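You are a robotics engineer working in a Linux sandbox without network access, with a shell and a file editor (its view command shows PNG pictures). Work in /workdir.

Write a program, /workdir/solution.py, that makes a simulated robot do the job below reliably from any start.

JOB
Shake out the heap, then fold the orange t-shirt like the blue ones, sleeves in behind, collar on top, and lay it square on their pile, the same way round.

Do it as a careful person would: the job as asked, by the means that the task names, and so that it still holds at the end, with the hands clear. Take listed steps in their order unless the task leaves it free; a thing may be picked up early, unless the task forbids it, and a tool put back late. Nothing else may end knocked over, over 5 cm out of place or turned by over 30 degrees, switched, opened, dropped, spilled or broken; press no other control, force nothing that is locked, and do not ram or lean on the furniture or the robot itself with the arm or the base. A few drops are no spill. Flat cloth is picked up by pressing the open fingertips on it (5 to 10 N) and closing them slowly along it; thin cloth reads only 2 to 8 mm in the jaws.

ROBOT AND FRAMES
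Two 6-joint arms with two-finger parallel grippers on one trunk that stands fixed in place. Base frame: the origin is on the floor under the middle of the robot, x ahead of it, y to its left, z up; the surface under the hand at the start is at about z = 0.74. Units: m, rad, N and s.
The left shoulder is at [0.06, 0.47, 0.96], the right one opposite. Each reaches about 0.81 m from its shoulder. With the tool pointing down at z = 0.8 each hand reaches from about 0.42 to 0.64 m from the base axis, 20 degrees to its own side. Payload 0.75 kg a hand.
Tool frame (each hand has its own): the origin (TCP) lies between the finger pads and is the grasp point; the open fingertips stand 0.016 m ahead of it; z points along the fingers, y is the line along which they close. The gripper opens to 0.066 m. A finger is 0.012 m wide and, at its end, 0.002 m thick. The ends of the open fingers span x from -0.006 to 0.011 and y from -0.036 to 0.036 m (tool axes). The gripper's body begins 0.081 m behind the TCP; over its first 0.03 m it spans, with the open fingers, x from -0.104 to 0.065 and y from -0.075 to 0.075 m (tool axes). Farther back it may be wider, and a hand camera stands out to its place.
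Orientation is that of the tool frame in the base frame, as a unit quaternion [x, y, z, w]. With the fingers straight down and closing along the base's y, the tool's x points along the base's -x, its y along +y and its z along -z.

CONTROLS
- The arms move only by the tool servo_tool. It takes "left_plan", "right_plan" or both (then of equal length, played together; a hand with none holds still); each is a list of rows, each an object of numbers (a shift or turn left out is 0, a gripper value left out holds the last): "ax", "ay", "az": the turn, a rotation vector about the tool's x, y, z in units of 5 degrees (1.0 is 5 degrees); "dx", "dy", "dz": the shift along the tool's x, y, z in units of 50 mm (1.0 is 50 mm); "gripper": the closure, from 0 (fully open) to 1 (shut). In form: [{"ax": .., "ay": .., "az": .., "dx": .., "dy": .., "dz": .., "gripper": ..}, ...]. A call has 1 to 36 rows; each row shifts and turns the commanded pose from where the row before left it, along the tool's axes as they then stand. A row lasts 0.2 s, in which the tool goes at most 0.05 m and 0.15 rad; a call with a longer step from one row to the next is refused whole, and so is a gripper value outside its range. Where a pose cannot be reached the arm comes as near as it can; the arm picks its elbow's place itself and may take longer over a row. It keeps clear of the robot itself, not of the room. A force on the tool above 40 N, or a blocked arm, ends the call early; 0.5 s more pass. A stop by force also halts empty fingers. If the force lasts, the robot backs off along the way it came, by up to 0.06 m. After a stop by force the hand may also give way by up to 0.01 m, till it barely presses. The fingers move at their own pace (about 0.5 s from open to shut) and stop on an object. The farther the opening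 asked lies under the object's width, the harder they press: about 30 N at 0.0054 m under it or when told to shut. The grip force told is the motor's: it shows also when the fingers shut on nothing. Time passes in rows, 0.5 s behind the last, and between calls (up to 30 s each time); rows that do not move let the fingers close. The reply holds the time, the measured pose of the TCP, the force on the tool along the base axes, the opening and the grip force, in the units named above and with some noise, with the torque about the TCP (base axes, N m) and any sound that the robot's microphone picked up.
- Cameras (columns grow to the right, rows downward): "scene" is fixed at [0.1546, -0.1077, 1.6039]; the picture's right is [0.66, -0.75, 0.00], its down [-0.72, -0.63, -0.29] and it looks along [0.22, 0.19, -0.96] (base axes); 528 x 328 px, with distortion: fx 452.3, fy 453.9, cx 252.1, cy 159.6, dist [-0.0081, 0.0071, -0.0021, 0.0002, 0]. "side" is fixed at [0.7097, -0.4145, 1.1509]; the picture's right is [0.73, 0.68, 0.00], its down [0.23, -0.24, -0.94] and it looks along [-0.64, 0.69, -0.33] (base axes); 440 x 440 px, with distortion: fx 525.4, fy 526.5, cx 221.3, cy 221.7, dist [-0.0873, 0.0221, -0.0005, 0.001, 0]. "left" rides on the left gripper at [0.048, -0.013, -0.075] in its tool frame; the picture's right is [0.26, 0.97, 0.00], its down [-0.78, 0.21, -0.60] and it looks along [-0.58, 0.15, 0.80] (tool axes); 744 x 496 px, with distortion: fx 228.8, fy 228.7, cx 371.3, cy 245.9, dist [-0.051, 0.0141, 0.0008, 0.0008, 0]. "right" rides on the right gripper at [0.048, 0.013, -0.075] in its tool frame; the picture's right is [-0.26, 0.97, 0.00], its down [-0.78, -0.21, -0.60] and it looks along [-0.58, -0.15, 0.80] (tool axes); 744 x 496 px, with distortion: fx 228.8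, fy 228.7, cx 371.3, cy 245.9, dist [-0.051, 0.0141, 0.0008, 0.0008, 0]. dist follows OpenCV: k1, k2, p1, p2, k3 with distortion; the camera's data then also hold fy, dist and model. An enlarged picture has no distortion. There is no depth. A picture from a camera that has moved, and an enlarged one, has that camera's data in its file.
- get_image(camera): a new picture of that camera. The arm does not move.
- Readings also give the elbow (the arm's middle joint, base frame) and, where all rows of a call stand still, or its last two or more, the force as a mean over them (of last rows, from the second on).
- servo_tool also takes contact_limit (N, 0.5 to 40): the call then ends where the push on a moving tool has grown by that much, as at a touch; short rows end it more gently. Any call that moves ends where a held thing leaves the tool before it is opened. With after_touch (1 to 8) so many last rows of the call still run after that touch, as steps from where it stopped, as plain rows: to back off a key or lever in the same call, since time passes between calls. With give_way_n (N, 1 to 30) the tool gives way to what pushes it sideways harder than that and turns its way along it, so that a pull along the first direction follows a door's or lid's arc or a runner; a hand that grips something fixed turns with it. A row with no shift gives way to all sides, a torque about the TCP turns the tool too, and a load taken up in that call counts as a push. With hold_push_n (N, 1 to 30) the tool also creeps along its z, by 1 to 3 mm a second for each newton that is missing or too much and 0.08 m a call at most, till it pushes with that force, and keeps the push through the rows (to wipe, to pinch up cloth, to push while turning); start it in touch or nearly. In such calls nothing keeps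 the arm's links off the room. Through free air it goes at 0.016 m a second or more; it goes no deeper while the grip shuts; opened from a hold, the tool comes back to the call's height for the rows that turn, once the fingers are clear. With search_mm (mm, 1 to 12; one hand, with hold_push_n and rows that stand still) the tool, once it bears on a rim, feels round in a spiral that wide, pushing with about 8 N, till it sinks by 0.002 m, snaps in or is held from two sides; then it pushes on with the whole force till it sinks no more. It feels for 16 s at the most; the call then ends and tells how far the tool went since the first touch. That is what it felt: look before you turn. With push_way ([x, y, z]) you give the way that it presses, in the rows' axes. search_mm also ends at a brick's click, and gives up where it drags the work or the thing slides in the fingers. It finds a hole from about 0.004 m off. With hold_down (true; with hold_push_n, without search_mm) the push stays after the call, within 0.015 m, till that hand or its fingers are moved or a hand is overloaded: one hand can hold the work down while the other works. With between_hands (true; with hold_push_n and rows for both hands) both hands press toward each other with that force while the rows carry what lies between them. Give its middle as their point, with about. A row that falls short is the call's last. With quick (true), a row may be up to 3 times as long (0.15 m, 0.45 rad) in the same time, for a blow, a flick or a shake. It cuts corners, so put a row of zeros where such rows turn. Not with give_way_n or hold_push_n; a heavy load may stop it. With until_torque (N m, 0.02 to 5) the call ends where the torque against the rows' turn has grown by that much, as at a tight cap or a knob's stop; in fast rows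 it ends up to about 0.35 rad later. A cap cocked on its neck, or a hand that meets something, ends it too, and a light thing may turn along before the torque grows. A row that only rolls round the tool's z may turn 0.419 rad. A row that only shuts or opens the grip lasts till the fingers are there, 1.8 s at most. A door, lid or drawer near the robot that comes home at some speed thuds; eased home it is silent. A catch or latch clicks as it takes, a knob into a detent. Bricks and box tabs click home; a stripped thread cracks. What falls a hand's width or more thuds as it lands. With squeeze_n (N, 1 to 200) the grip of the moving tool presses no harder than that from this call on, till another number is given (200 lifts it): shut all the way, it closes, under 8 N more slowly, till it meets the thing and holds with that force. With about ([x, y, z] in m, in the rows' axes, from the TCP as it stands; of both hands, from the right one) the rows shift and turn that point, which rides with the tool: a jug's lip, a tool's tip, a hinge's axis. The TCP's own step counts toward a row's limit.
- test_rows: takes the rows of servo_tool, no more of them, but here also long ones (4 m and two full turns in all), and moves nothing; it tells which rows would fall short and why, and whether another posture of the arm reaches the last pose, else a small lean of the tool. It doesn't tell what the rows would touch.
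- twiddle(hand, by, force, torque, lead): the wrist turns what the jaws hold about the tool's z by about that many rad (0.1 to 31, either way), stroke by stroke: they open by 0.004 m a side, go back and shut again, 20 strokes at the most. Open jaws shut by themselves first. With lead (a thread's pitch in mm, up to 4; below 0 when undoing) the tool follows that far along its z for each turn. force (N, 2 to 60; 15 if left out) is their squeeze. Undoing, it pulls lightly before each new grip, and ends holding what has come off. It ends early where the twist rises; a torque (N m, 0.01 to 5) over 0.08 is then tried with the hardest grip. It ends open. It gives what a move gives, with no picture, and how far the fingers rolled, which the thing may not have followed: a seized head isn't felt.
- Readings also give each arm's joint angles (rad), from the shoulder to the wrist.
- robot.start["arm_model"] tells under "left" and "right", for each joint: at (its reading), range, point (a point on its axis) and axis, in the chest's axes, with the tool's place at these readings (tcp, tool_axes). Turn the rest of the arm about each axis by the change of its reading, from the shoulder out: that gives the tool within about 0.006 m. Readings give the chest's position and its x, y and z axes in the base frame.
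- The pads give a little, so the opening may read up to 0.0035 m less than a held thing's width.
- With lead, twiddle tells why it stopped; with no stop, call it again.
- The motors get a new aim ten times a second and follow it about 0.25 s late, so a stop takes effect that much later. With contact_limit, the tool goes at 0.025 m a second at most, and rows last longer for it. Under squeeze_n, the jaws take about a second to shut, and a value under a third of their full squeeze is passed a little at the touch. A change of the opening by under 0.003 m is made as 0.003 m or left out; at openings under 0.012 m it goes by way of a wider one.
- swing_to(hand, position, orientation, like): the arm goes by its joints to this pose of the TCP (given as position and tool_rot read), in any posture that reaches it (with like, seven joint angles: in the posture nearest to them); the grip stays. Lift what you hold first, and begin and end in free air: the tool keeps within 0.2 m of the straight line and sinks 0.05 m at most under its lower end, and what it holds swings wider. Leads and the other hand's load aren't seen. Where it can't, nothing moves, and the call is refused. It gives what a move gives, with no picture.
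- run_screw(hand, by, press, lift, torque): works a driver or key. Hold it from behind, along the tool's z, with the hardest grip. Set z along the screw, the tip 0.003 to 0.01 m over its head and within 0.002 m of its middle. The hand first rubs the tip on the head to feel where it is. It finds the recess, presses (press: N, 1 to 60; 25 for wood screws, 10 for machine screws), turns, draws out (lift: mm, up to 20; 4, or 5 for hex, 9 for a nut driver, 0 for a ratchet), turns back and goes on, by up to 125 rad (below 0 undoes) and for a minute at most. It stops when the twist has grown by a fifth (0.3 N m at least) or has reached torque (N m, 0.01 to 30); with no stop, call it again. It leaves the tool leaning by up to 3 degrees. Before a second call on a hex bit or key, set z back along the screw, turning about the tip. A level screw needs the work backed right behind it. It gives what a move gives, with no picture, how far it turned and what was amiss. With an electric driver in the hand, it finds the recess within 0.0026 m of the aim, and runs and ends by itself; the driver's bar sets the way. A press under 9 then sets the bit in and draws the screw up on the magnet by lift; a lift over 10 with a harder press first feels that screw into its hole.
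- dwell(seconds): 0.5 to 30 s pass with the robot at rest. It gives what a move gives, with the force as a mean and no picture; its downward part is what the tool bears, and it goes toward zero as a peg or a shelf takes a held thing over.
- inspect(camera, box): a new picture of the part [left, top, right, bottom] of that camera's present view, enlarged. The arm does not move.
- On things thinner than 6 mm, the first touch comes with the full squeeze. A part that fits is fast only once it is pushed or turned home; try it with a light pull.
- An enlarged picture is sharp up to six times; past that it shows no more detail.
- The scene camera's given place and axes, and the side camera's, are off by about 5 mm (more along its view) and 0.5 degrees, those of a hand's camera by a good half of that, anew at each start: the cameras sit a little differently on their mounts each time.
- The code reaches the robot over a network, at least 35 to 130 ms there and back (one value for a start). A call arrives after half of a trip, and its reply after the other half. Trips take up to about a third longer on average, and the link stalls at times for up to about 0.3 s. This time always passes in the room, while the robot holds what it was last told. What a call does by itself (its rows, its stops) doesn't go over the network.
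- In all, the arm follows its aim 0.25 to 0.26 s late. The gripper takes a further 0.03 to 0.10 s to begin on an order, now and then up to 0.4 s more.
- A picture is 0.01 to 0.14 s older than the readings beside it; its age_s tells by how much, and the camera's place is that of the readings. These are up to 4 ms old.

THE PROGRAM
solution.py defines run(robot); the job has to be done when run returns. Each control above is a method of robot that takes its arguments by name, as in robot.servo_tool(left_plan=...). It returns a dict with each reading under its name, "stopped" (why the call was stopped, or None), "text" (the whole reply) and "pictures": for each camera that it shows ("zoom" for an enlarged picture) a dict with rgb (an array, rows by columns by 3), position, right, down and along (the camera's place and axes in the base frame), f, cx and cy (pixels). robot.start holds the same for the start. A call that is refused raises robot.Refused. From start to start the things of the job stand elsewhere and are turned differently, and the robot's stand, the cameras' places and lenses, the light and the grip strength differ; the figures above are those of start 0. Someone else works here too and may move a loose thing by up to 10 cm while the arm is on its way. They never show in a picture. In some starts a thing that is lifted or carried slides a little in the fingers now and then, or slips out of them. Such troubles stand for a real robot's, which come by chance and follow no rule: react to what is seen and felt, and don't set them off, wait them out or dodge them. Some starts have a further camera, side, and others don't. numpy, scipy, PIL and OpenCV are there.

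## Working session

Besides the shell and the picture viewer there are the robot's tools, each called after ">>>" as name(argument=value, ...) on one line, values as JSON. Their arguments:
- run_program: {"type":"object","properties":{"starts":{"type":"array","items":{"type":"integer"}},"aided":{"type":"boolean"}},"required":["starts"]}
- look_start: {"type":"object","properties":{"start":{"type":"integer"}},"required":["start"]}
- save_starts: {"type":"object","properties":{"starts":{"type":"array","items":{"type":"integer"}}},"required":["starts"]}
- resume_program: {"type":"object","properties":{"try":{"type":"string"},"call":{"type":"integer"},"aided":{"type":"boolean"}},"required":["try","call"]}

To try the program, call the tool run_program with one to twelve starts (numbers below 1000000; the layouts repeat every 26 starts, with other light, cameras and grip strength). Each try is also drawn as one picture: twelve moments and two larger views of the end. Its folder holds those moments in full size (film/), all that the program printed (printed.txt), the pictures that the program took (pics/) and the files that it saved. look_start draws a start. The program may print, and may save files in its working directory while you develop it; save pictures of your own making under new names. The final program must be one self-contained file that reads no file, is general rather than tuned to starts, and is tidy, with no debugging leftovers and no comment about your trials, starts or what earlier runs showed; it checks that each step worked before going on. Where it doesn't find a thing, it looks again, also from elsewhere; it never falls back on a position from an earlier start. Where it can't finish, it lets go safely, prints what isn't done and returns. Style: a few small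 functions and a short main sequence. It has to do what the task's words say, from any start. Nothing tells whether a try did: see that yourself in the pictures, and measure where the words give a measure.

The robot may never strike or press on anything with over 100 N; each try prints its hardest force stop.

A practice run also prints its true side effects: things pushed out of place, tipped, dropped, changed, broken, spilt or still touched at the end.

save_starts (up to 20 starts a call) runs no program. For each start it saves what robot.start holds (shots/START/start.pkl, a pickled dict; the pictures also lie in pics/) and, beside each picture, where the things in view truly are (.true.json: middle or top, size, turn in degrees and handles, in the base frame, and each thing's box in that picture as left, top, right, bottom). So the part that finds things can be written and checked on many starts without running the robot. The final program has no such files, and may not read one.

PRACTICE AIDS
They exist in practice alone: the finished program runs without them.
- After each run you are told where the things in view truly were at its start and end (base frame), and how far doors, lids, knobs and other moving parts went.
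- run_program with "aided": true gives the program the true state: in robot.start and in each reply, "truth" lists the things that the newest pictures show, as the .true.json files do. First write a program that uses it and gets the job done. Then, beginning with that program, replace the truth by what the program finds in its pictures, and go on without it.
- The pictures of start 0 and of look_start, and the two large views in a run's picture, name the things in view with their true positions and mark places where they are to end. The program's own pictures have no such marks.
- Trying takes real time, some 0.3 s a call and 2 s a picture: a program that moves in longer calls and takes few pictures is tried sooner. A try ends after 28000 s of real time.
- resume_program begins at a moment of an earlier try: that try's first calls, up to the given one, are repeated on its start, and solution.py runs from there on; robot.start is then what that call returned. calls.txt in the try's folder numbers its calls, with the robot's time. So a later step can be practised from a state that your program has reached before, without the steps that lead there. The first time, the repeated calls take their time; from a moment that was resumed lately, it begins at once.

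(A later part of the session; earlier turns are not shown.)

```bash
cd /workdir; ./brief 049 130; ./charts 049 9 150
```

```text
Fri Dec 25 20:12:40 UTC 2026
== /workdir/runs/049_start27
  survey: area 0.032 print False blind 0 cam {'left': [0.0, 0.0, 0.0], 'right': [0.0, 0.0, 0.0]} real 3
edge 0.24250000000000002
STEP shake_out 2 t=2
  edge shift left 1 spot [0.335 0.19 ] lean 0 off 0
  edge shift right 3 spot [ 0.342 -0.025] lean 0 off 0
  edge shift left 3 spot [0.332 0.122] lean 0 off 0
STEP lay_flat 42 t=65
  survey: area 0.105 print True blind 1 cam {'left': [-1.0, 0.4, 1.9], 'right': [0.0, 0.0, 0.0]} real 518
  ok: the shirt has not fallen open 0.896
  ok: the right hand has not got the hem's corner [-0.003  0.034]
  edge shift left 4 spot [ 0.546 -0.048] lean 48 off 10
spread [ 0.455 -0.23 ] 106 0.6 False
TROUBLE the shirt does not lie flat on its face
STEP lay_flat 62 t=100
  survey: area 0.126 print False blind 1 cam {'left': [-0.9, 0.1, 1.9], 'right': [-0.5, 0.6, -0.9]} real 766
  ok: the shirt has not fallen open 0.904
  edge shift left 4 spot [0.564 0.141] lean 6 off 0
  edge shift right 2 spot [ 0.592 -0.182] lean 6 off 0
spread [ 0.474 -0.239] 115 0.48 True
TROUBLE the shirt does not lie flat on its face
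STEP lay_flat 84 t=130
  survey: area 0.121 print True blind 1 cam {'left': [-1.0, 0.9, 2.8], 'right': [-0.2, 1.6, -2.2]} real 925
  ok: the shirt has not fallen open 0.656
  edge shift left 6 spot [0.563 0.105] lean 12 off 0
  edge shift right 2 spot [ 0.585 -0.18 ] lean 3 off 0
spread [ 0.454 -0.23 ] 105 0.61 False
STEP fold_far_side 105 t=159
  survey: area 0.104 print False blind 0 cam {'left': [-1.0, 0.9, 2.8], 'right': [-0.2, 1.6, -2.2]} real 1068
  ok: the shirt does not lie flat on its face 0.792
  ok: the near side is not folded straight 0.006 [-0.087 -0.085]
  edge shift left -1 spot [0.595 0.102] lean 18 off 0
  edge shift right -2 spot [ 0.593 -0.173] lean 18 off 10
crease after pinch [-0.068 -0.078]
STEP turn_strip 117 t=174
  survey: area 0.069 print False blind 0 cam {'left': [-1.0, 0.9, 2.8], 'right': [-0.2, 1.6, -2.2]} real 1138
  ok: the sides are not folded in neatly [  0.404  -0.024 106.39    0.178   0.424   0.91 ]
STEP fold_across 124 t=186
  survey: area 0.069 print False blind -1 cam {'left': [-0.7, -0.3, 1.4], 'right': [-0.3, 1.4, -1.7]} real 1195
  ok: the sides are not folded in neatly [  0.44   -0.05  180.585   0.171   0.438   0.914]
  edge shift left -12 spot [0.275 0.029] lean 56 off 56
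  edge shift right -4 spot [ 0.277 -0.13 ] lean 56 off 56
width 0.18013200715031183
span 0.33919752828097405 hem [ 0.61637099 -0.04857021]
STEP stack 149 t=213
  survey: area 0.037 print True blind 0 cam {'left': [-0.7, -0.3, 1.4], 'right': [-0.3, 1.4, -1.7]} real 1332
  ok: the shirt is not folded neatly [ 0.547 -0.041 -7.275  0.204  0.212  0.864]
BOARD [ 0.465 -0.455] -2.1
PILE [0.459, -0.46, 0.0, 0.187, 0.225, 0.921]
  survey: area 0.037 print True blind 0 cam {'left': [-0.7, -0.3, 1.4], 'right': [-0.3, 1.4, -1.7]} real 1393
  ok: the shirt is not folded neatly [ 0.45  -0.095  3.991  0.201  0.212  0.863]
  edge shift right -7 spot [ 0.449 -0.191] lean 56 off 56
grip 0.0086
STEP review 181 t=252
END [0.454, -0.451, 0.0, 0.205, 0.21, 0.821] off [-0.009 -0.005]
== /workdir/runs/049_start28
  survey: area 0.029 print False blind 0 cam {'left': [0.0, 0.0, 0.0], 'right': [0.0, 0.0, 0.0]} real 3
edge 0.1975
STEP shake_out 2 t=2
  edge shift left -3 spot [ 0.282 -0.04 ] lean 0 off 0
  edge shift right 4 spot [0.32 0.  ] lean 0 off 0
  edge shift left -3 spot [0.285 0.083] lean 0 off 0
STEP lay_flat 41 t=65
  survey: area 0.084 print True blind -1 cam {'left': [-2.1, 0.7, 1.1], 'right': [0.0, 0.0, 0.0]} real 550
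  ok: the shirt has not fallen open 0.784
  ok: the right hand has not got the hem's corner [0.    0.038]
  edge shift left 1 spot [0.511 0.005] lean 18 off 0
spread [ 0.467 -0.24 ] 114 0.39 False
TROUBLE the shirt does not lie flat on its face
STEP lay_flat 60 t=93
  survey: area 0.121 print False blind 0 cam {'left': [-2.1, 0.7, 1.1], 'right': [-1.9, 1.2, 0.4]} real 744
  ok: the shirt has not fallen open 0.728
  edge shift left 2 spot [0.565 0.107] lean 12 off 0
  edge shift right 4 spot [ 0.595 -0.182] lean 6 off 0
spread [ 0.451 -0.24 ] 108 0.51 True
TROUBLE the shirt does not lie flat on its face
STEP lay_flat 80 t=121
  survey: area 0.116 print True blind 0 cam {'left': [-2.1, 0.7, 1.1], 'right': [-1.9, 1.0, 0.5]} real 909
  ok: the shirt has not fallen open 0.824
  edge shift left 2 spot [0.557 0.124] lean 6 off 0
  edge shift right 5 spot [ 0.585 -0.2  ] lean 3 off 0
spread [ 0.449 -0.235] 104 0.56 False
TROUBLE the shirt does not lie flat on its face
== /workdir/runs/049_start29
  survey: area 0.030 print False blind 0 cam {'left': [0.0, 0.0, 0.0], 'right': [0.0, 0.0, 0.0]} real 5
edge 0.20500000000000002
STEP shake_out 2 t=2
  edge shift left -6 spot [0.295 0.22 ] lean 0 off 0
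  edge shift right 12 spot [ 0.31 -0.01] lean 0 off 0
  edge shift left -8 spot [0.322 0.108] lean 0 off 0
STEP lay_flat 42 t=66
  survey: area 0.104 print True blind 1 cam {'left': [-3.0, -0.5, -0.2], 'right': [0.0, 0.0, 0.0]} real 492
  ok: the shirt has not fallen open 0.92
  ok: the right hand has not got the hem's corner [-0.003  0.02 ]
  edge shift left -20 spot [ 0.545 -0.029] lean 48 off 0
spread [ 0.472 -0.217] 105 0.77 False
STEP fold_far_side 62 t=98
  survey: area 0.104 print False blind 0 cam {'left': [-3.0, -0.5, -0.2], 'right': [0.0, 0.0, 0.0]} real 737
  ok: the shirt does not lie flat on its face 0.818
  ok: the near side is not folded straight 0.005 [-0.086 -0.072]
  edge shift left -15 spot [0.632 0.138] lean 24 off 0
  edge shift right -10 spot [ 0.608 -0.159] lean 27 off 20
crease after pinch [-0.065 -0.06 ]
STEP turn_strip 74 t=113
  survey: area 0.080 print False blind 0 cam {'left': [-3.0, -0.5, -0.2], 'right': [0.0, 0.0, 0.0]} real 827
  NO: the sides are not folded in neatly [  0.45   -0.006 106.928   0.216   0.441   0.84 ]
TROUBLE the sides are not folded in neatly
STEP lay_flat 78 t=117
  survey: area 0.080 print False blind 0 cam {'left': [-3.0, -0.5, -0.2], 'right': [0.0, 0.0, 0.0]} real 830
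  NO: the shirt has not fallen open 0.528
TROUBLE the shirt has not fallen open
STEP shake_out 82 t=120
  edge shift left -5 spot [0.335 0.188] lean 0 off 0
  edge shift right 12 spot [ 0.383 -0.08 ] lean 0 off 0
  edge shift left -6 spot [0.3   0.118] lean 0 off 0
== /workdir/runs/049_start30
  survey: area 0.031 print False blind 0 cam {'left': [0.0, 0.0, 0.0], 'right': [0.0, 0.0, 0.0]} real 2
edge 0.2575
STEP shake_out 2 t=2
  edge shift left 3 spot [0.365 0.093] lean 0 off 0
  edge shift right 6 spot [0.39  0.005] lean 0 off 0
  edge shift left 7 spot [0.368 0.007] lean 0 off 0
STEP lay_flat 41 t=67
  survey: area 0.072 print False blind 1 cam {'left': [-1.5, -2.3, 1.7], 'right': [0.0, 0.0, 0.0]} real 629
  ok: the shirt has not fallen open 0.728
  NO: the right hand has not got the hem's corner [-0.038  0.074]
TROUBLE the right hand has not got the hem's corner
STEP shake_out 46 t=72
  edge shift left -11 spot [0.508 0.032] lean 12 off 0
  edge shift right -22 spot [ 0.485 -0.108] lean 0 off 0
  edge shift left 2 spot [0.412 0.115] lean 0 off 0
STEP lay_flat 87 t=140
  survey: area 0.083 print False blind 1 cam {'left': [-1.6, -1.9, 1.9], 'right': [0.0, 0.0, 0.0]} real 1090
  ok: the shirt has not fallen open 0.872
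  ok: the right hand has not got the hem's corner [0.029 0.046]
  edge shift left -17 spot [ 0.508 -0.04 ] lean 33 off 0
spread [ 0.358 -0.239] 80 0.47 True
TROUBLE the shirt does not lie flat on its face
== /workdir/runs/049_start31
  survey: area 0.030 print False blind 0 cam {'left': [0.0, 0.0, 0.0], 'right': [0.0, 0.0, 0.0]} real 3
edge 0.1975
STEP shake_out 2 t=2
  edge shift left -7 spot [0.282 0.175] lean 0 off 0
  edge shift right 9 spot [ 0.288 -0.015] lean 0 off 0
  edge shift left -3 spot [0.312 0.073] lean 0 off 0
STEP lay_flat 42 t=64
  survey: area 0.094 print True blind 1 cam {'left': [2.1, -0.9, 1.6], 'right': [0.0, 0.0, 0.0]} real 475
  ok: the shirt has not fallen open 0.976
  ok: the right hand has not got the hem's corner [0.001 0.036]
  edge shift left -4 spot [ 0.519 -0.003] lean 24 off 0
spread [ 0.47  -0.235] 104 0.82 False
STEP fold_far_side 62 t=105
  survey: area 0.105 print False blind 0 cam {'left': [2.1, -0.9, 1.6], 'right': [0.0, 0.0, 0.0]} real 721
  ok: the shirt does not lie flat on its face 0.824
  ok: the near side is not folded straight 0.005 [-0.079 -0.083]
  edge shift left -5 spot [0.628 0.108] lean 30 off 0
  edge shift right -1 spot [ 0.608 -0.182] lean 18 off 20
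crease after pinch [-0.061 -0.076]
STEP turn_strip 74 t=119
  survey: area 0.072 print False blind 0 cam {'left': [2.1, -0.9, 1.6], 'right': [0.0, 0.0, 0.0]} real 797
  ok: the sides are not folded in neatly [  0.434  -0.029 105.945   0.185   0.447   0.875]
STEP fold_across 81 t=131
  survey: area 0.072 print False blind 0 cam {'left': [2.1, -0.9, 1.6], 'right': [0.0, 0.0, 0.0]} real 850
  ok: the sides are not folded in neatly [  0.449  -0.056 178.568   0.181   0.448   0.891]
  edge shift left -19 spot [0.282 0.03 ] lean 56 off 56
  edge shift right -7 spot [ 0.277 -0.141] lean 56 off 56
89 [scoop<fold_across] t=138.8 l:[0.284, 0.012, 0.783] e=[3, 35, -6] o=65.3 r:[0.281, -0.138, 0.781] e=[5, -40, 3] o=65.6 !! stopp
TROUBLE stopped in row 5 (right hand): the force on the tool passed its limit at 40 N (the readings are from after the stop); the 
STEP fold_across 91 t=141
  survey: area 0.072 print False blind 0 cam {'left': [2.1, -0.9, 1.6], 'right': [0.0, 0.0, 0.0]} real 875
  ok: the sides are not folded in neatly [  0.449  -0.056 178.568   0.181   0.448   0.891]
  edge shift left -19 spot [0.282 0.027] lean 56 off 56
  edge shift right -7 spot [ 0.278 -0.141] lean 56 off 56
TROUBLE the left hand holds no cloth
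STEP fold_across 102 t=154
  survey: area 0.071 print False blind 0 cam {'left': [2.1, -0.9, 1.6], 'right': [0.0, 0.0, 0.0]} real 931
  ok: the sides are not folded in neatly [  0.45   -0.057 177.955   0.181   0.446   0.881]
  edge shift left -21 spot [0.285 0.028] lean 56 off 56
  edge shift right -17 spot [ 0.279 -0.13 ] lean 56 off 56
110 [scoop<fold_across] t=162.8 l:[0.286, 0.007, 0.786] e=[5, 39, -1] o=65.6 r:[0.282, -0.122, 0.781] e=[1, -44, -2] o=65.6 !! sto
TROUBLE stopped in row 4 (right hand): the force on the tool passed its limit at 40 N (the readings are from after the stop); the 
== /workdir/runs/049_start32
  survey: area 0.030 print False blind 0 cam {'left': [0.0, 0.0, 0.0], 'right': [0.0, 0.0, 0.0]} real 3
edge 0.24250000000000002
STEP shake_out 2 t=2
  edge shift left 12 spot [0.332 0.085] lean 0 off 0
  edge shift right -1 spot [ 0.363 -0.032] lean 0 off 0
  edge shift left 16 spot [0.338 0.035] lean 0 off 0
STEP lay_flat 41 t=62
  survey: area 0.082 print True blind 1 cam {'left': [5.9, 0.0, 0.9], 'right': [0.0, 0.0, 0.0]} real 541
  ok: the shirt has not fallen open 0.64
  ok: the right hand has not got the hem's corner [0.014 0.067]
  edge shift left 3 spot [ 0.488 -0.003] lean 15 off 0
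spread [ 0.433 -0.266] 95 0.58 False
TROUBLE the shirt does not lie flat on its face
STEP lay_flat 60 t=89
  survey: area 0.115 print False blind 1 cam {'left': [5.9, -0.6, 0.7], 'right': [3.7, 0.1, -2.4]} real 724
  ok: the shirt has not fallen open 0.904
  edge shift left 8 spot [0.592 0.101] lean 18 off 0
  edge shift right -2 spot [ 0.575 -0.223] lean 0 off 0
spread [ 0.457 -0.249] 103 0.74 True
TROUBLE the shirt does not lie flat on its face
STEP lay_flat 82 t=117
  survey: area 0.127 print True blind 1 cam {'left': [5.7, -0.5, 0.7], 'right': [3.7, -0.2, -1.8]} real 903
  ok: the shirt has not fallen open 0.792
  edge shift left 7 spot [0.574 0.115] lean 12 off 0
  edge shift right 3 spot [ 0.568 -0.208] lean 0 off 0
spread [ 0.444 -0.252] 101 0.73 False
STEP fold_far_side 104 t=147
  survey: area 0.104 print False blind 0 cam {'left': [5.7, -0.5, 0.7], 'right': [3.9, 0.9, -3.0]} real 1052
  ok: the shirt does not lie flat on its face 0.717
  ok: the near side is not folded straight 0.007 [-0.087 -0.087]
  edge shift left 20 spot [0.615 0.062] lean 36 off 0
  edge shift right 3 spot [ 0.587 -0.204] lean 3 off 0
crease after pinch [-0.071 -0.064]
STEP turn_strip 117 t=165
  survey: area 0.068 print False blind 0 cam {'left': [5.7, -0.5, 0.7], 'right': [3.9, 0.9, -3.0]} real 1128
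  ok: the sides are not folded in neatly [  0.418  -0.042 101.041   0.182   0.433   0.86 ]
STEP fold_across 124 t=176
  survey: area 0.066 print False blind -1 cam {'left': [6.0, -0.9, 0.5], 'right': [3.4, -0.5, -2.2]} real 1176
  ok: the sides are not folded in neatly [  0.435  -0.065 182.651   0.171   0.449   0.867]
TROUBLE the cloth's edge is not where it was seen
STEP fold_across 133 t=184
  survey: area 0.066 print False blind -1 cam {'left': [6.0, -0.9, 0.3], 'right': [3.5, -0.5, -2.2]} real 1186
  ok: the sides are not folded in neatly [  0.435  -0.065 182.651   0.171   0.449   0.867]
TROUBLE the cloth's edge is not where it was seen
STEP fold_across 142 t=192
  survey: area 0.066 print False blind -1 cam {'left': [6.0, -1.0, 0.4], 'right': [3.4, -0.4, -2.2]} real 1199
  ok: the sides are not folded in neatly [  0.435  -0.065 182.651   0.171   0.449   0.867]
TROUBLE the cloth's edge is not where it was seen
== /workdir/runs/049_start33
  survey: area 0.031 print False blind 0 cam {'left': [0.0, 0.0, 0.0], 'right': [0.0, 0.0, 0.0]} real 3
edge 0.30000000000000004
STEP shake_out 2 t=2
  edge shift left 5 spot [0.388 0.037] lean 0 off 0
  edge shift right -13 spot [ 0.395 -0.045] lean 0 off 0
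  edge shift left 4 spot [0.38  0.128] lean 0 off 0
STEP lay_flat 42 t=67
  survey: area 0.017 print False blind -1 cam {'left': [0.0, 0.0, 0.0], 'right': [0.0, 0.0, 0.0]} real 543
  NO: the shirt has not fallen open 0.288
TROUBLE the shirt has not fallen open
STEP shake_out 47 t=72
TROUBLE the shirt is not where it should be
STEP shake_out 51 t=75
TROUBLE the shirt is not where it should be
STEP shake_out 55 t=78
TROUBLE the shirt is not where it should be
STEP shake_out 59 t=82
TROUBLE the shirt is not where it should be
STEP shake_out 63 t=85
TROUBLE the shirt is not where it should be
STEP shake_out 67 t=88
TROUBLE the shirt is not where it should be
STEP shake_out 71 t=92
TROUBLE the shirt is not where it should be
STEP shake_out 75 t=96
TROUBLE the shirt is not where it should be
STEP shake_out 79 t=99
TROUBLE the shirt is not where it should be
83 [let_go<release] t=101.9 l:[0.438, 0.37, 1.205] e=[-2, -5, -32] o=65.9 r:[0.19, -0.31, 1.563] e=[11, 17, -33] o=65.9 !! right h
TROUBLE2 right hand out of reach, approached as far as the arm can
STEP shake_out 83 t=102
TROUBLE the shirt is not where it should be
STEP shake_out 87 t=105
TROUBLE the shirt is not where it should be
STEP shake_out 91 t=108
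TROUBLE the shirt is not where it should be
STEP shake_out 95 t=112
TROUBLE the shirt is not where it should be
STEP shake_out 99 t=115
TROUBLE the shirt is not where it should be
STEP shake_out 103 t=118
TROUBLE the shirt is not where it should be
STEP shake_out 107 t=122
TROUBLE the shirt is not where it should be
TROUBLE2 the right hand cannot reach [ 0.06 -0.46  1.75]
STEP shake_out 110 t=124
TROUBLE the shirt is not where it should be
TROUBLE2 the right hand cannot reach [ 0.06 -0.46  1.75]
STEP shake_out 112 t=125
TROUBLE the shirt is not where it should be
TROUBLE2 the right hand cannot reach [ 0.06 -0.46  1.75]
STEP shake_out 114 t=126
TROUBLE the shirt is not where it should be
TROUBLE2 the right hand cannot reach [ 0.06 -0.46  1.75]
STEP shake_out 116 t=127
TROUBLE the shirt is not where it should be
TROUBLE2 the right hand cannot reach [ 0.06 -0.46  1.75]
STEP shake_out 118 t=128
TROUBLE the shirt is not where it should be
TROUBLE2 the right hand cannot reach [ 0.06 -0.46  1.75]
STEP shake_out 120 t=129
TROUBLE the shirt is not where it should be
TROUBLE2 the right hand cannot reach [ 0.06 -0.46  1.75]
STEP shake_out 122 t=130
TROUBLE the shirt is not where it should be
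TROUBLE2 the right hand cannot reach [ 0.06 -0.46  1.75]
== /workdir/runs/049_start34
  survey: area 0.030 print False blind 0 cam {'left': [0.0, 0.0, 0.0], 'right': [0.0, 0.0, 0.0]} real 3
edge 0.20500000000000002
STEP shake_out 2 t=2
  edge shift left -7 spot [ 0.3  -0.07] lean 3 off 0
  edge shift right 9 spot [ 0.33 -0.05] lean 0 off 0
  edge shift left -5 spot [0.322 0.112] lean 0 off 0
STEP lay_flat 42 t=65
  survey: area 0.109 print True blind 1 cam {'left': [-1.8, 1.7, 0.4], 'right': [0.0, 0.0, 0.0]} real 472
  ok: the shirt has not fallen open 0.984
  ok: the right hand has not got the hem's corner [-0.014  0.019]
  edge shift left -11 spot [ 0.551 -0.019] lean 42 off 0
spread [ 0.467 -0.238] 100 0.65 False
STEP fold_far_side 63 t=97
  survey: area 0.104 print False blind 0 cam {'left': [-1.8, 1.7, 0.4], 'right': [0.0, 0.0, 0.0]} real 664
  NO: the shirt does not lie flat on its face 0.667
TROUBLE the shirt does not lie flat on its face
STEP lay_flat 67 t=101
  survey: area 0.104 print False blind 0 cam {'left': [-1.8, 1.7, 0.4], 'right': [0.0, 0.0, 0.0]} real 668
  ok: the shirt has not fallen open 0.816
  edge shift left -4 spot [0.605 0.125] lean 18 off 0
  edge shift right -6 spot [ 0.605 -0.188] lean 9 off 0
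spread [ 0.449 -0.251] 99 0.64 False
STEP fold_far_side 87 t=131
  survey: area 0.102 print True blind 0 cam {'left': [-1.8, 1.7, 0.4], 'right': [0.0, 0.0, 0.0]} real 830
  NO: the shirt does not lie flat on its face 0.686
TROUBLE the shirt does not lie flat on its face
STEP lay_flat 91 t=134
  survey: area 0.102 print True blind 0 cam {'left': [-1.8, 1.7, 0.4], 'right': [0.0, 0.0, 0.0]} real 834
  ok: the shirt has not fallen open 0.744
  edge shift left -3 spot [0.592 0.107] lean 18 off 0
  edge shift right -11 spot [ 0.6   -0.213] lean 3 off 0
spread [ 0.469 -0.239] 102 0.6 False
TROUBLE the shirt does not lie flat on its face
== /workdir/runs/049_start35
  survey: area 0.032 print False blind 0 cam {'left': [0.0, 0.0, 0.0], 'right': [0.0, 0.0, 0.0]} real 2
edge 0.245
STEP shake_out 2 t=2
  edge shift left -1 spot [0.328 0.202] lean 0 off 0
  edge shift right 5 spot [ 0.353 -0.035] lean 0 off 0
  edge shift left 1 spot [0.375 0.1  ] lean 0 off 0
STEP lay_flat 42 t=66
  survey: area 0.091 print True blind -1 cam {'left': [-0.2, -4.2, -4.4], 'right': [0.0, 0.0, 0.0]} real 577
  ok: the shirt has not fallen open 0.952
  ok: the right hand has not got the hem's corner [-0.014  0.029]
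  edge shift left -6 spot [0.514 0.014] lean 18 off 0
spread [ 0.47  -0.225] 104 0.69 False
STEP fold_far_side 63 t=99
  survey: area 0.108 print False blind 0 cam {'left': [-0.2, -4.2, -4.4], 'right': [0.0, 0.0, 0.0]} real 807
  ok: the shirt does not lie flat on its face 0.748
  ok: the near side is not folded straight 0.005 [-0.083 -0.089]
  edge shift left -10 spot [0.635 0.11 ] lean 30 off 0
  edge shift right -5 spot [ 0.604 -0.171] lean 18 off 20
crease after pinch [-0.064 -0.083]
STEP turn_strip 75 t=115
  survey: area 0.075 print False blind 0 cam {'left': [-0.2, -4.2, -4.4], 'right': [0.0, 0.0, 0.0]} real 890
  ok: the sides are not folded in neatly [  0.429  -0.02  108.843   0.194   0.442   0.876]
STEP fold_across 82 t=125
  survey: area 0.077 print False blind -1 cam {'left': [-0.2, -3.3, -3.7], 'right': [-1.9, -1.3, -1.1]} real 940
  ok: the sides are not folded in neatly [  0.442  -0.057 178.264   0.2     0.44    0.871]
  edge shift left -10 spot [0.279 0.035] lean 56 off 56
  edge shift right -16 spot [ 0.274 -0.14 ] lean 56 off 56
width 0.20492976845739128
span 0.34553894024113035 hem [ 0.62059853 -0.0628969 ]
STEP stack 107 t=153
  survey: area 0.043 print True blind 0 cam {'left': [-0.2, -3.3, -3.7], 'right': [-1.9, -1.3, -1.1]} real 1092
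  ok: the shirt is not folded neatly [  0.563  -0.045 -15.018   0.227   0.227   0.827]
BOARD [ 0.469 -0.456] -0.2
PILE [0.464, -0.461, 1.432, 0.187, 0.222, 0.913]
  survey: area 0.042 print True blind 0 cam {'left': [-0.2, -3.3, -3.7], 'right': [-1.9, -1.3, -1.1]} real 1163
  ok: the shirt is not folded neatly [ 0.446 -0.095  4.185  0.226  0.224  0.832]
  edge shift right -13 spot [ 0.446 -0.205] lean 56 off 56
grip 0.0081
STEP review 139 t=194
END [0.462, -0.47, 10.784, 0.222, 0.217, 0.846] off [ 0.008 -0.002]
== /workdir/runs/049_start36
  survey: area 0.030 print False blind 0 cam {'left': [0.0, 0.0, 0.0], 'right': [0.0, 0.0, 0.0]} real 3
edge 0.1975
STEP shake_out 2 t=2
  edge shift left 6 spot [0.285 0.215] lean 0 off 0
  edge shift right -22 spot [ 0.308 -0.032] lean 0 off 0
  edge shift left 9 spot [0.315 0.11 ] lean 0 off 0
STEP lay_flat 41 t=62
  survey: area 0.110 print True blind 1 cam {'left': [-3.8, 2.1, 2.5], 'right': [0.0, 0.0, 0.0]} real 452
  ok: the shirt has not fallen open 0.928
TROUBLE the left hand cannot get at [ 0.55 -0.06]
STEP lay_flat 46 t=67
  survey: area 0.111 print True blind 1 cam {'left': [-4.0, 2.1, 2.4], 'right': [-1.2, 2.3, -1.7]} real 475
  ok: the shirt has not fallen open 0.936
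TROUBLE the left hand cannot get at [ 0.55 -0.06]
STEP lay_flat 52 t=71
  survey: area 0.111 print True blind 1 cam {'left': [-4.0, 2.1, 2.4], 'right': [-0.8, 2.8, -1.7]} real 481
  ok: the shirt has not fallen open 0.936
TROUBLE the left hand cannot get at [ 0.55 -0.06]
STEP shake_out 58 t=75
  edge shift left 9 spot [0.488 0.11 ] lean 0 off 0
  edge shift right -30 spot [ 0.365 -0.078] lean 0 off 0
  edge shift left 5 spot [0.335 0.047] lean 0 off 0
STEP lay_flat 98 t=136
  survey: area 0.066 print False blind -1 cam {'left': [-3.8, 2.0, 2.5], 'right': [-0.8, 2.8, -1.7]} real 892
  ok: the shirt has not fallen open 0.584
  ok: the right hand has not got the hem's corner [-0.067  0.035]
  edge shift left 9 spot [0.407 0.138] lean 0 off 0
spread [ 0.274 -0.283] 71 0.57 False
TROUBLE the shirt does not lie flat on its face
== /workdir/runs/049_start37
  survey: area 0.030 print False blind 0 cam {'left': [0.0, 0.0, 0.0], 'right': [0.0, 0.0, 0.0]} real 3
edge 0.19
STEP shake_out 2 t=2
  edge shift left 10 spot [0.265 0.102] lean 0 off 0
  edge shift right -3 spot [ 0.295 -0.022] lean 0 off 0
  edge shift left 7 spot [0.302 0.11 ] lean 0 off 0
STEP lay_flat 41 t=63
  survey: area 0.097 print True blind -1 cam {'left': [-1.5, -0.7, 0.7], 'right': [0.0, 0.0, 0.0]} real 445
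  ok: the shirt has not fallen open 0.872
  ok: the right hand has not got the hem's corner [-0.001  0.038]
  edge shift left 3 spot [ 0.519 -0.012] lean 27 off 0
spread [ 0.465 -0.228] 106 0.78 False
STEP fold_far_side 61 t=94
  survey: area 0.108 print False blind 0 cam {'left': [-1.5, -0.7, 0.7], 'right': [0.0, 0.0, 0.0]} real 643
  ok: the shirt does not lie flat on its face 0.799
  ok: the near side is not folded straight 0.007 [-0.086 -0.092]
  edge shift left 0 spot [0.615 0.115] lean 24 off 0
  edge shift right 8 spot [ 0.595 -0.174] lean 18 off 10
crease after pinch [-0.072 -0.09 ]
STEP turn_strip 73 t=109
  survey: area 0.070 print False blind 0 cam {'left': [-1.5, -0.7, 0.7], 'right': [0.0, 0.0, 0.0]} real 721
  ok: the sides are not folded in neatly [  0.407  -0.026 108.435   0.18    0.437   0.893]
STEP fold_across 80 t=119
  survey: area 0.070 print False blind 0 cam {'left': [-1.5, -0.7, 0.7], 'right': [-0.7, 1.9, 2.3]} real 776
  ok: the sides are not folded in neatly [  0.436  -0.053 178.657   0.178   0.438   0.896]
  edge shift left -11 spot [0.274 0.036] lean 56 off 56
  edge shift right 11 spot [ 0.27  -0.125] lean 56 off 56
91 [scoop<fold_across] t=129.5 l:[0.273, 0.017, 0.781] e=[2, 27, -1] o=65.5 r:[0.27, -0.137, 0.773] e=[2, -36, 0] o=66.0 !! stoppe
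TROUBLE stopped in row 5 (right hand): the force on the tool passed its limit at 40 N (the readings are from after the stop); the 
STEP fold_across 93 t=132
  survey: area 0.070 print False blind 0 cam {'left': [-1.5, -0.7, 0.7], 'right': [-0.7, 1.8, 2.4]} real 802
  ok: the sides are not folded in neatly [  0.436  -0.053 178.657   0.178   0.438   0.896]
  edge shift left -12 spot [0.274 0.033] lean 56 off 56
  edge shift right 12 spot [ 0.27  -0.125] lean 56 off 56
width 0.19423841020766205
span 0.3404339938974773 hem [ 0.61062484 -0.05717284]
STEP stack 117 t=160
  survey: area 0.042 print True blind 0 cam {'left': [-1.5, -0.7, 0.7], 'right': [-1.3, 1.1, 2.3]} real 943
  ok: the shirt is not folded neatly [ 0.552 -0.045 -5.194  0.22   0.225  0.84 ]
BOARD [ 0.408 -0.557] 1.0
PILE [0.402, -0.561, 2.936, 0.184, 0.219, 0.901]
  survey: area 0.041 print True blind 0 cam {'left': [-1.5, -0.7, 0.7], 'right': [-1.3, 1.1, 2.3]} real 1006
  ok: the shirt is not folded neatly [ 0.371 -0.098  2.49   0.213  0.228  0.848]
  edge shift right 2 spot [ 0.368 -0.201] lean 56 off 56
grip 0.0083
STEP review 152 t=202
END [0.398, -0.562, 5.906, 0.22, 0.208, 0.843] off [ 0.    -0.004]
== /workdir/runs/049_start38
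  survey: area 0.029 print False blind 0 cam {'left': [0.0, 0.0, 0.0], 'right': [0.0, 0.0, 0.0]} real 3
edge 0.1975
STEP shake_out 2 t=2
  edge shift left -3 spot [ 0.295 -0.068] lean 0 off 0
  edge shift right 13 spot [ 0.342 -0.005] lean 0 off 0
  edge shift left -6 spot [0.285 0.118] lean 0 off 0
STEP lay_flat 41 t=62
  survey: area 0.082 print True blind 1 cam {'left': [-2.1, -0.8, 1.3], 'right': [0.0, 0.0, 0.0]} real 484
  ok: the shirt has not fallen open 0.84
  ok: the right hand has not got the hem's corner [-0.007  0.018]
  edge shift left -2 spot [0.492 0.041] lean 6 off 0
spread [ 0.466 -0.228] 104 0.54 False
TROUBLE the shirt does not lie flat on its face
STEP lay_flat 61 t=90
  survey: area 0.125 print False blind 0 cam {'left': [-2.1, -0.8, 1.3], 'right': [0.0, 0.0, 0.0]} real 664
  ok: the shirt has not fallen open 0.848
  edge shift left -6 spot [0.578 0.143] lean 9 off 0
  edge shift right 9 spot [ 0.605 -0.167] lean 12 off 0
spread [ 0.475 -0.228] 108 0.57 True
TROUBLE the shirt does not lie flat on its face
STEP lay_flat 80 t=117
  survey: area 0.123 print True blind 0 cam {'left': [-2.1, -0.8, 1.3], 'right': [0.0, 0.0, 0.0]} real 821
  ok: the shirt has not fallen open 0.792
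  edge shift left -5 spot [0.569 0.139] lean 6 off 0
  edge shift right 7 spot [ 0.6   -0.178] lean 9 off 0
spread [ 0.48  -0.223] 109 0.49 False
TROUBLE the shirt does not lie flat on its face
```

View /workdir/t.png

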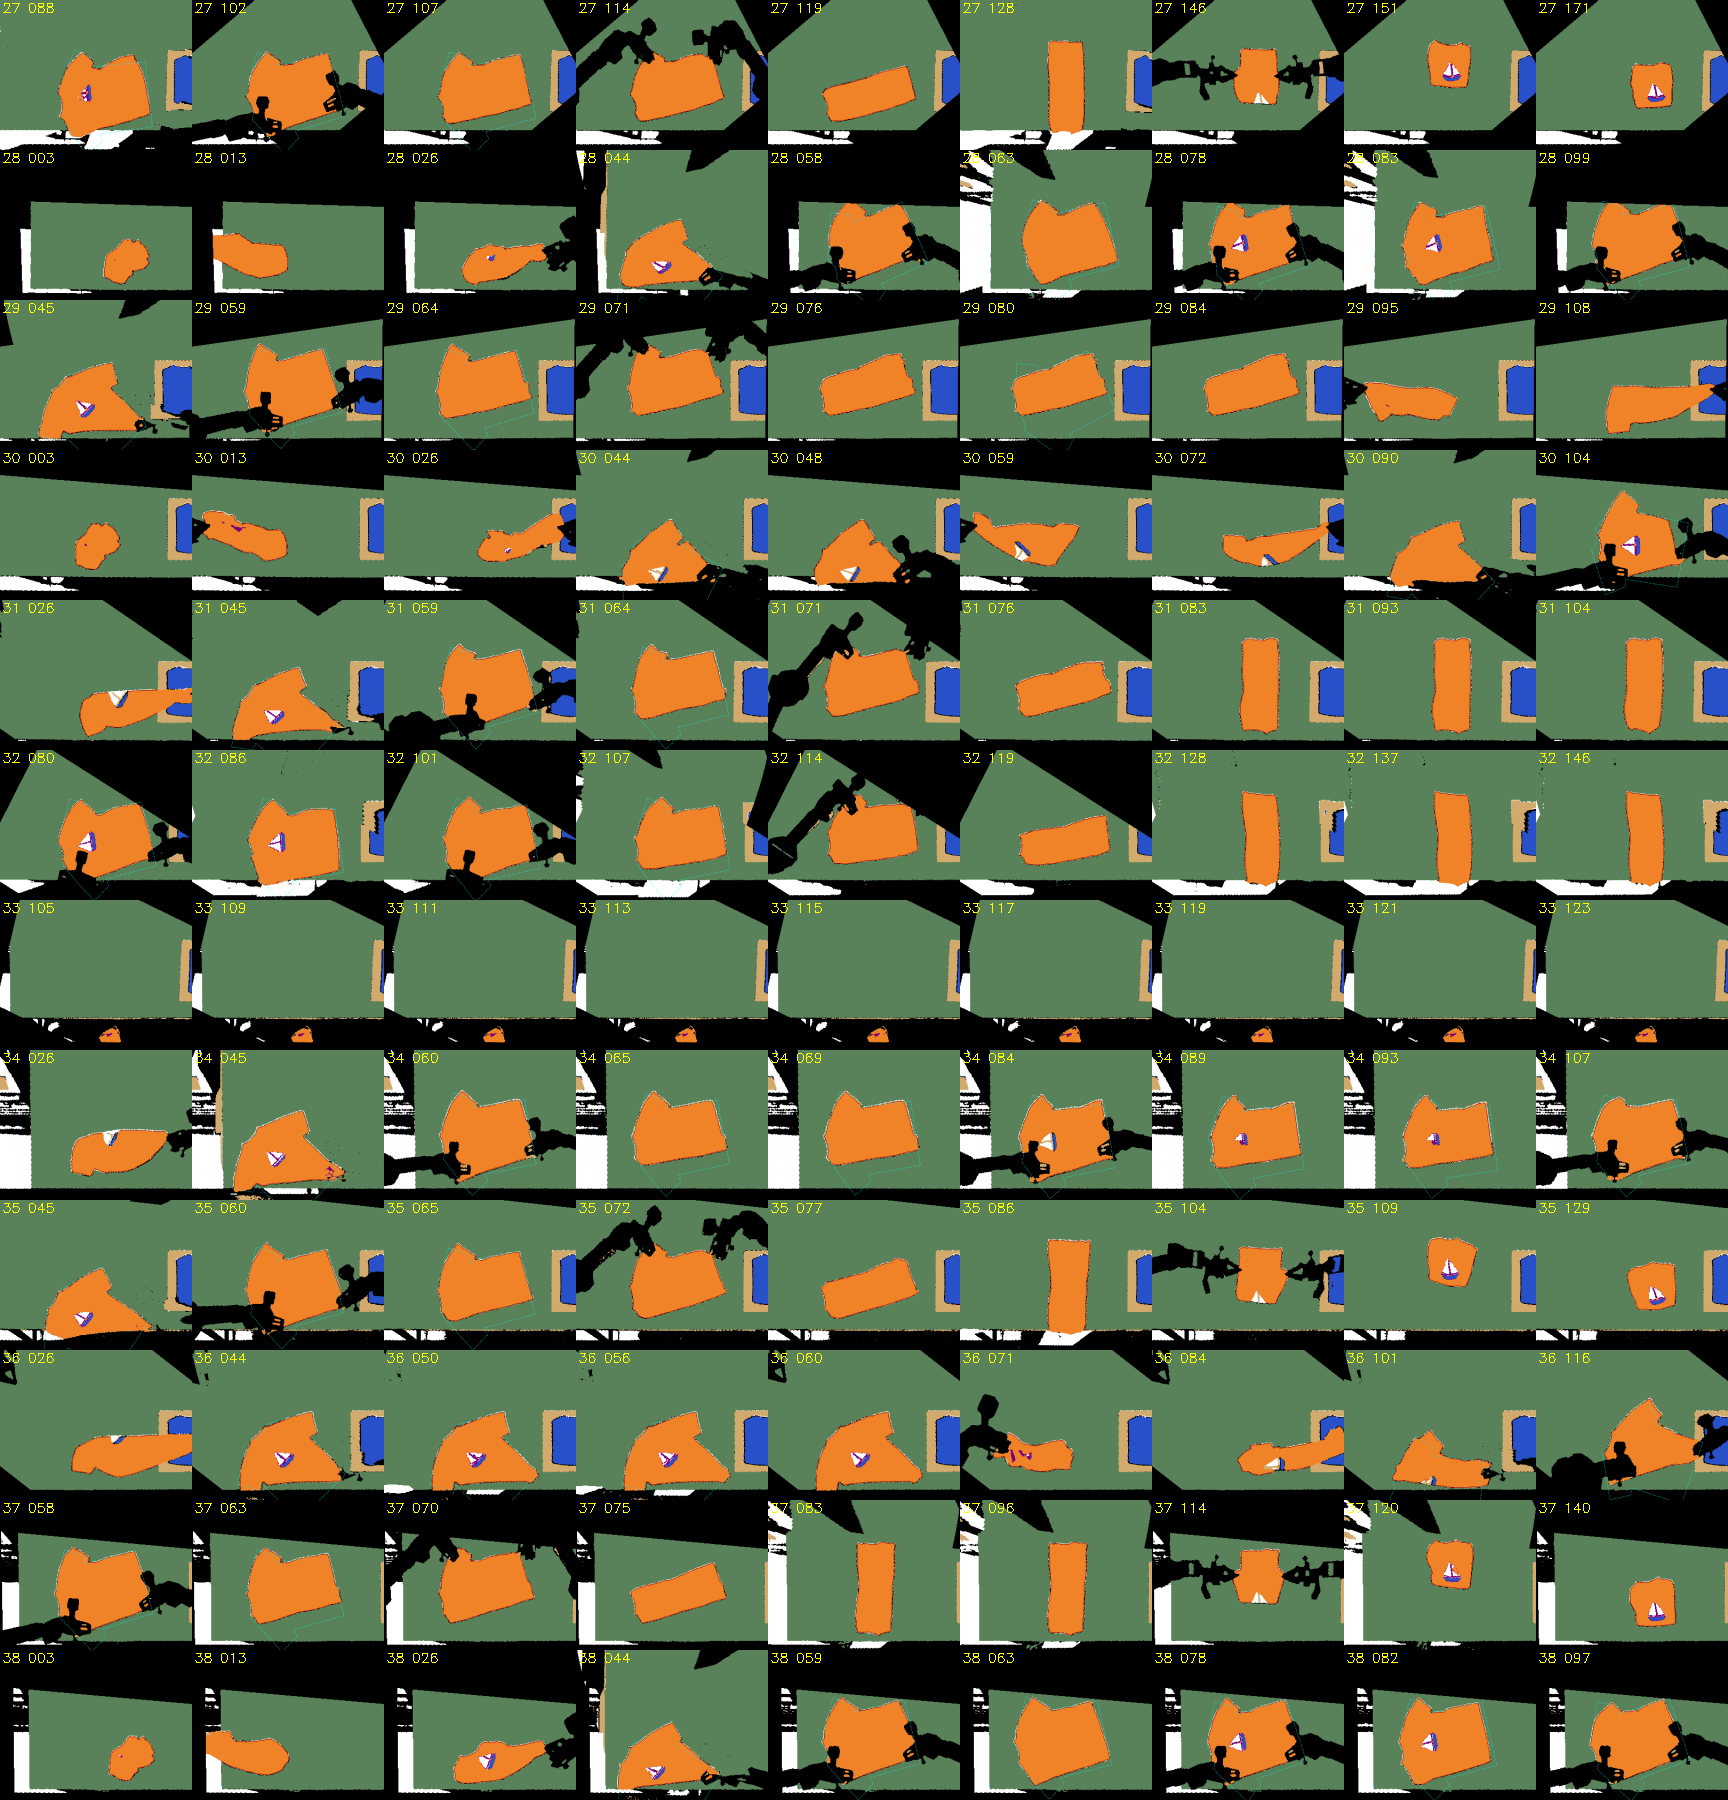

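```bash
cd /workdir; cat dev/draw.py dev/sheet.py; python3 dev/sheet.py 4 420 runs/049_start28/chart_{058,063}.png runs/049_start38/chart_{059,063}.png runs/049_start34/chart_{060,065}.png runs/049_start27/chart_{060,066}.png runs/049_start32/chart_{058,064}.png runs/049_start31/chart_{059,064}.png 2>&1 | tail -3; ls runs/049_start27 runs/049_start32
```

```text
def draw_chart(chart,shirt=None,marks=(),box=(0.15,0.85,-0.45,0.45)):
    pal=np.array([[0,0,0],[90,130,90],[110,170,210],[40,130,240],[200,80,40],[255,255,255]],'u1')
    im=pal[chart.labels]; im[chart.cloth&~np.isin(chart.labels,(ORANGE,BLUE,WHITE))]=(120,0,120)
    im[rim(chart.cloth,chart.table,7)]=(0,0,160)
    c=lambda p: tuple(np.round((np.asarray(p)[:2]-CORNER)/CELL).astype(int)[::-1].tolist())
    if shirt is not None:
        for p in shirt.point(Shirt.POINTS): cv2.circle(im,c(p),0,(255,255,0),-1)
    for p in marks: cv2.circle(im,c(p),3,(255,0,255),1)
    (j0,i0),(j1,i1)=c((box[0],box[2])),c((box[1],box[3]))
    return im[i0:i1,j0:j1][::-1,::-1].copy()
import sys,glob,cv2,numpy as np,os
# usage: sheet.py cols height files...
cols=int(sys.argv[1]);H=int(sys.argv[2]);ims=[]
for f in sys.argv[3:]:
    im=cv2.imread(f); im=cv2.resize(im,(int(im.shape[1]*H/im.shape[0]),H),interpolation=cv2.INTER_AREA if H<im.shape[0] else cv2.INTER_CUBIC)
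    parts=f.split('/'); cv2.putText(im,([p for p in parts if 'start' in p] or [''])[0].split('start')[-1]+' '+os.path.basename(f)[:-4],(3,14),0,0.45,(0,255,255),1); ims.append(im)
rows=[np.hstack(ims[i:i+cols]) for i in range(0,len(ims),cols)]
W=max(r.shape[1] for r in rows)
cv2.imwrite('/workdir/t.png',np.vstack([np.pad(r,((0,0),(0,W-r.shape[1]),(0,0))) for r in rows]))
runs/049_start27:
calls.txt
chart_002.png
chart_003.png
chart_013.png
chart_026.png
chart_045.png
chart_060.png
chart_066.png
chart_082.png
chart_088.png
chart_102.png
chart_107.png
chart_114.png
chart_119.png
chart_128.png
chart_146.png
chart_151.png
chart_171.png
film
film.png
log.txt
pics
printed.txt
solution.py
top_164.png
top_184.png

runs/049_start32:
calls.txt
chart_002.png
chart_003.png
chart_013.png
chart_026.png
chart_044.png
chart_058.png
chart_064.png
chart_080.png
chart_086.png
chart_101.png
chart_107.png
chart_114.png
chart_119.png
chart_128.png
chart_137.png
chart_146.png
film
film.png
log.txt
pics
printed.txt
solution.py
```

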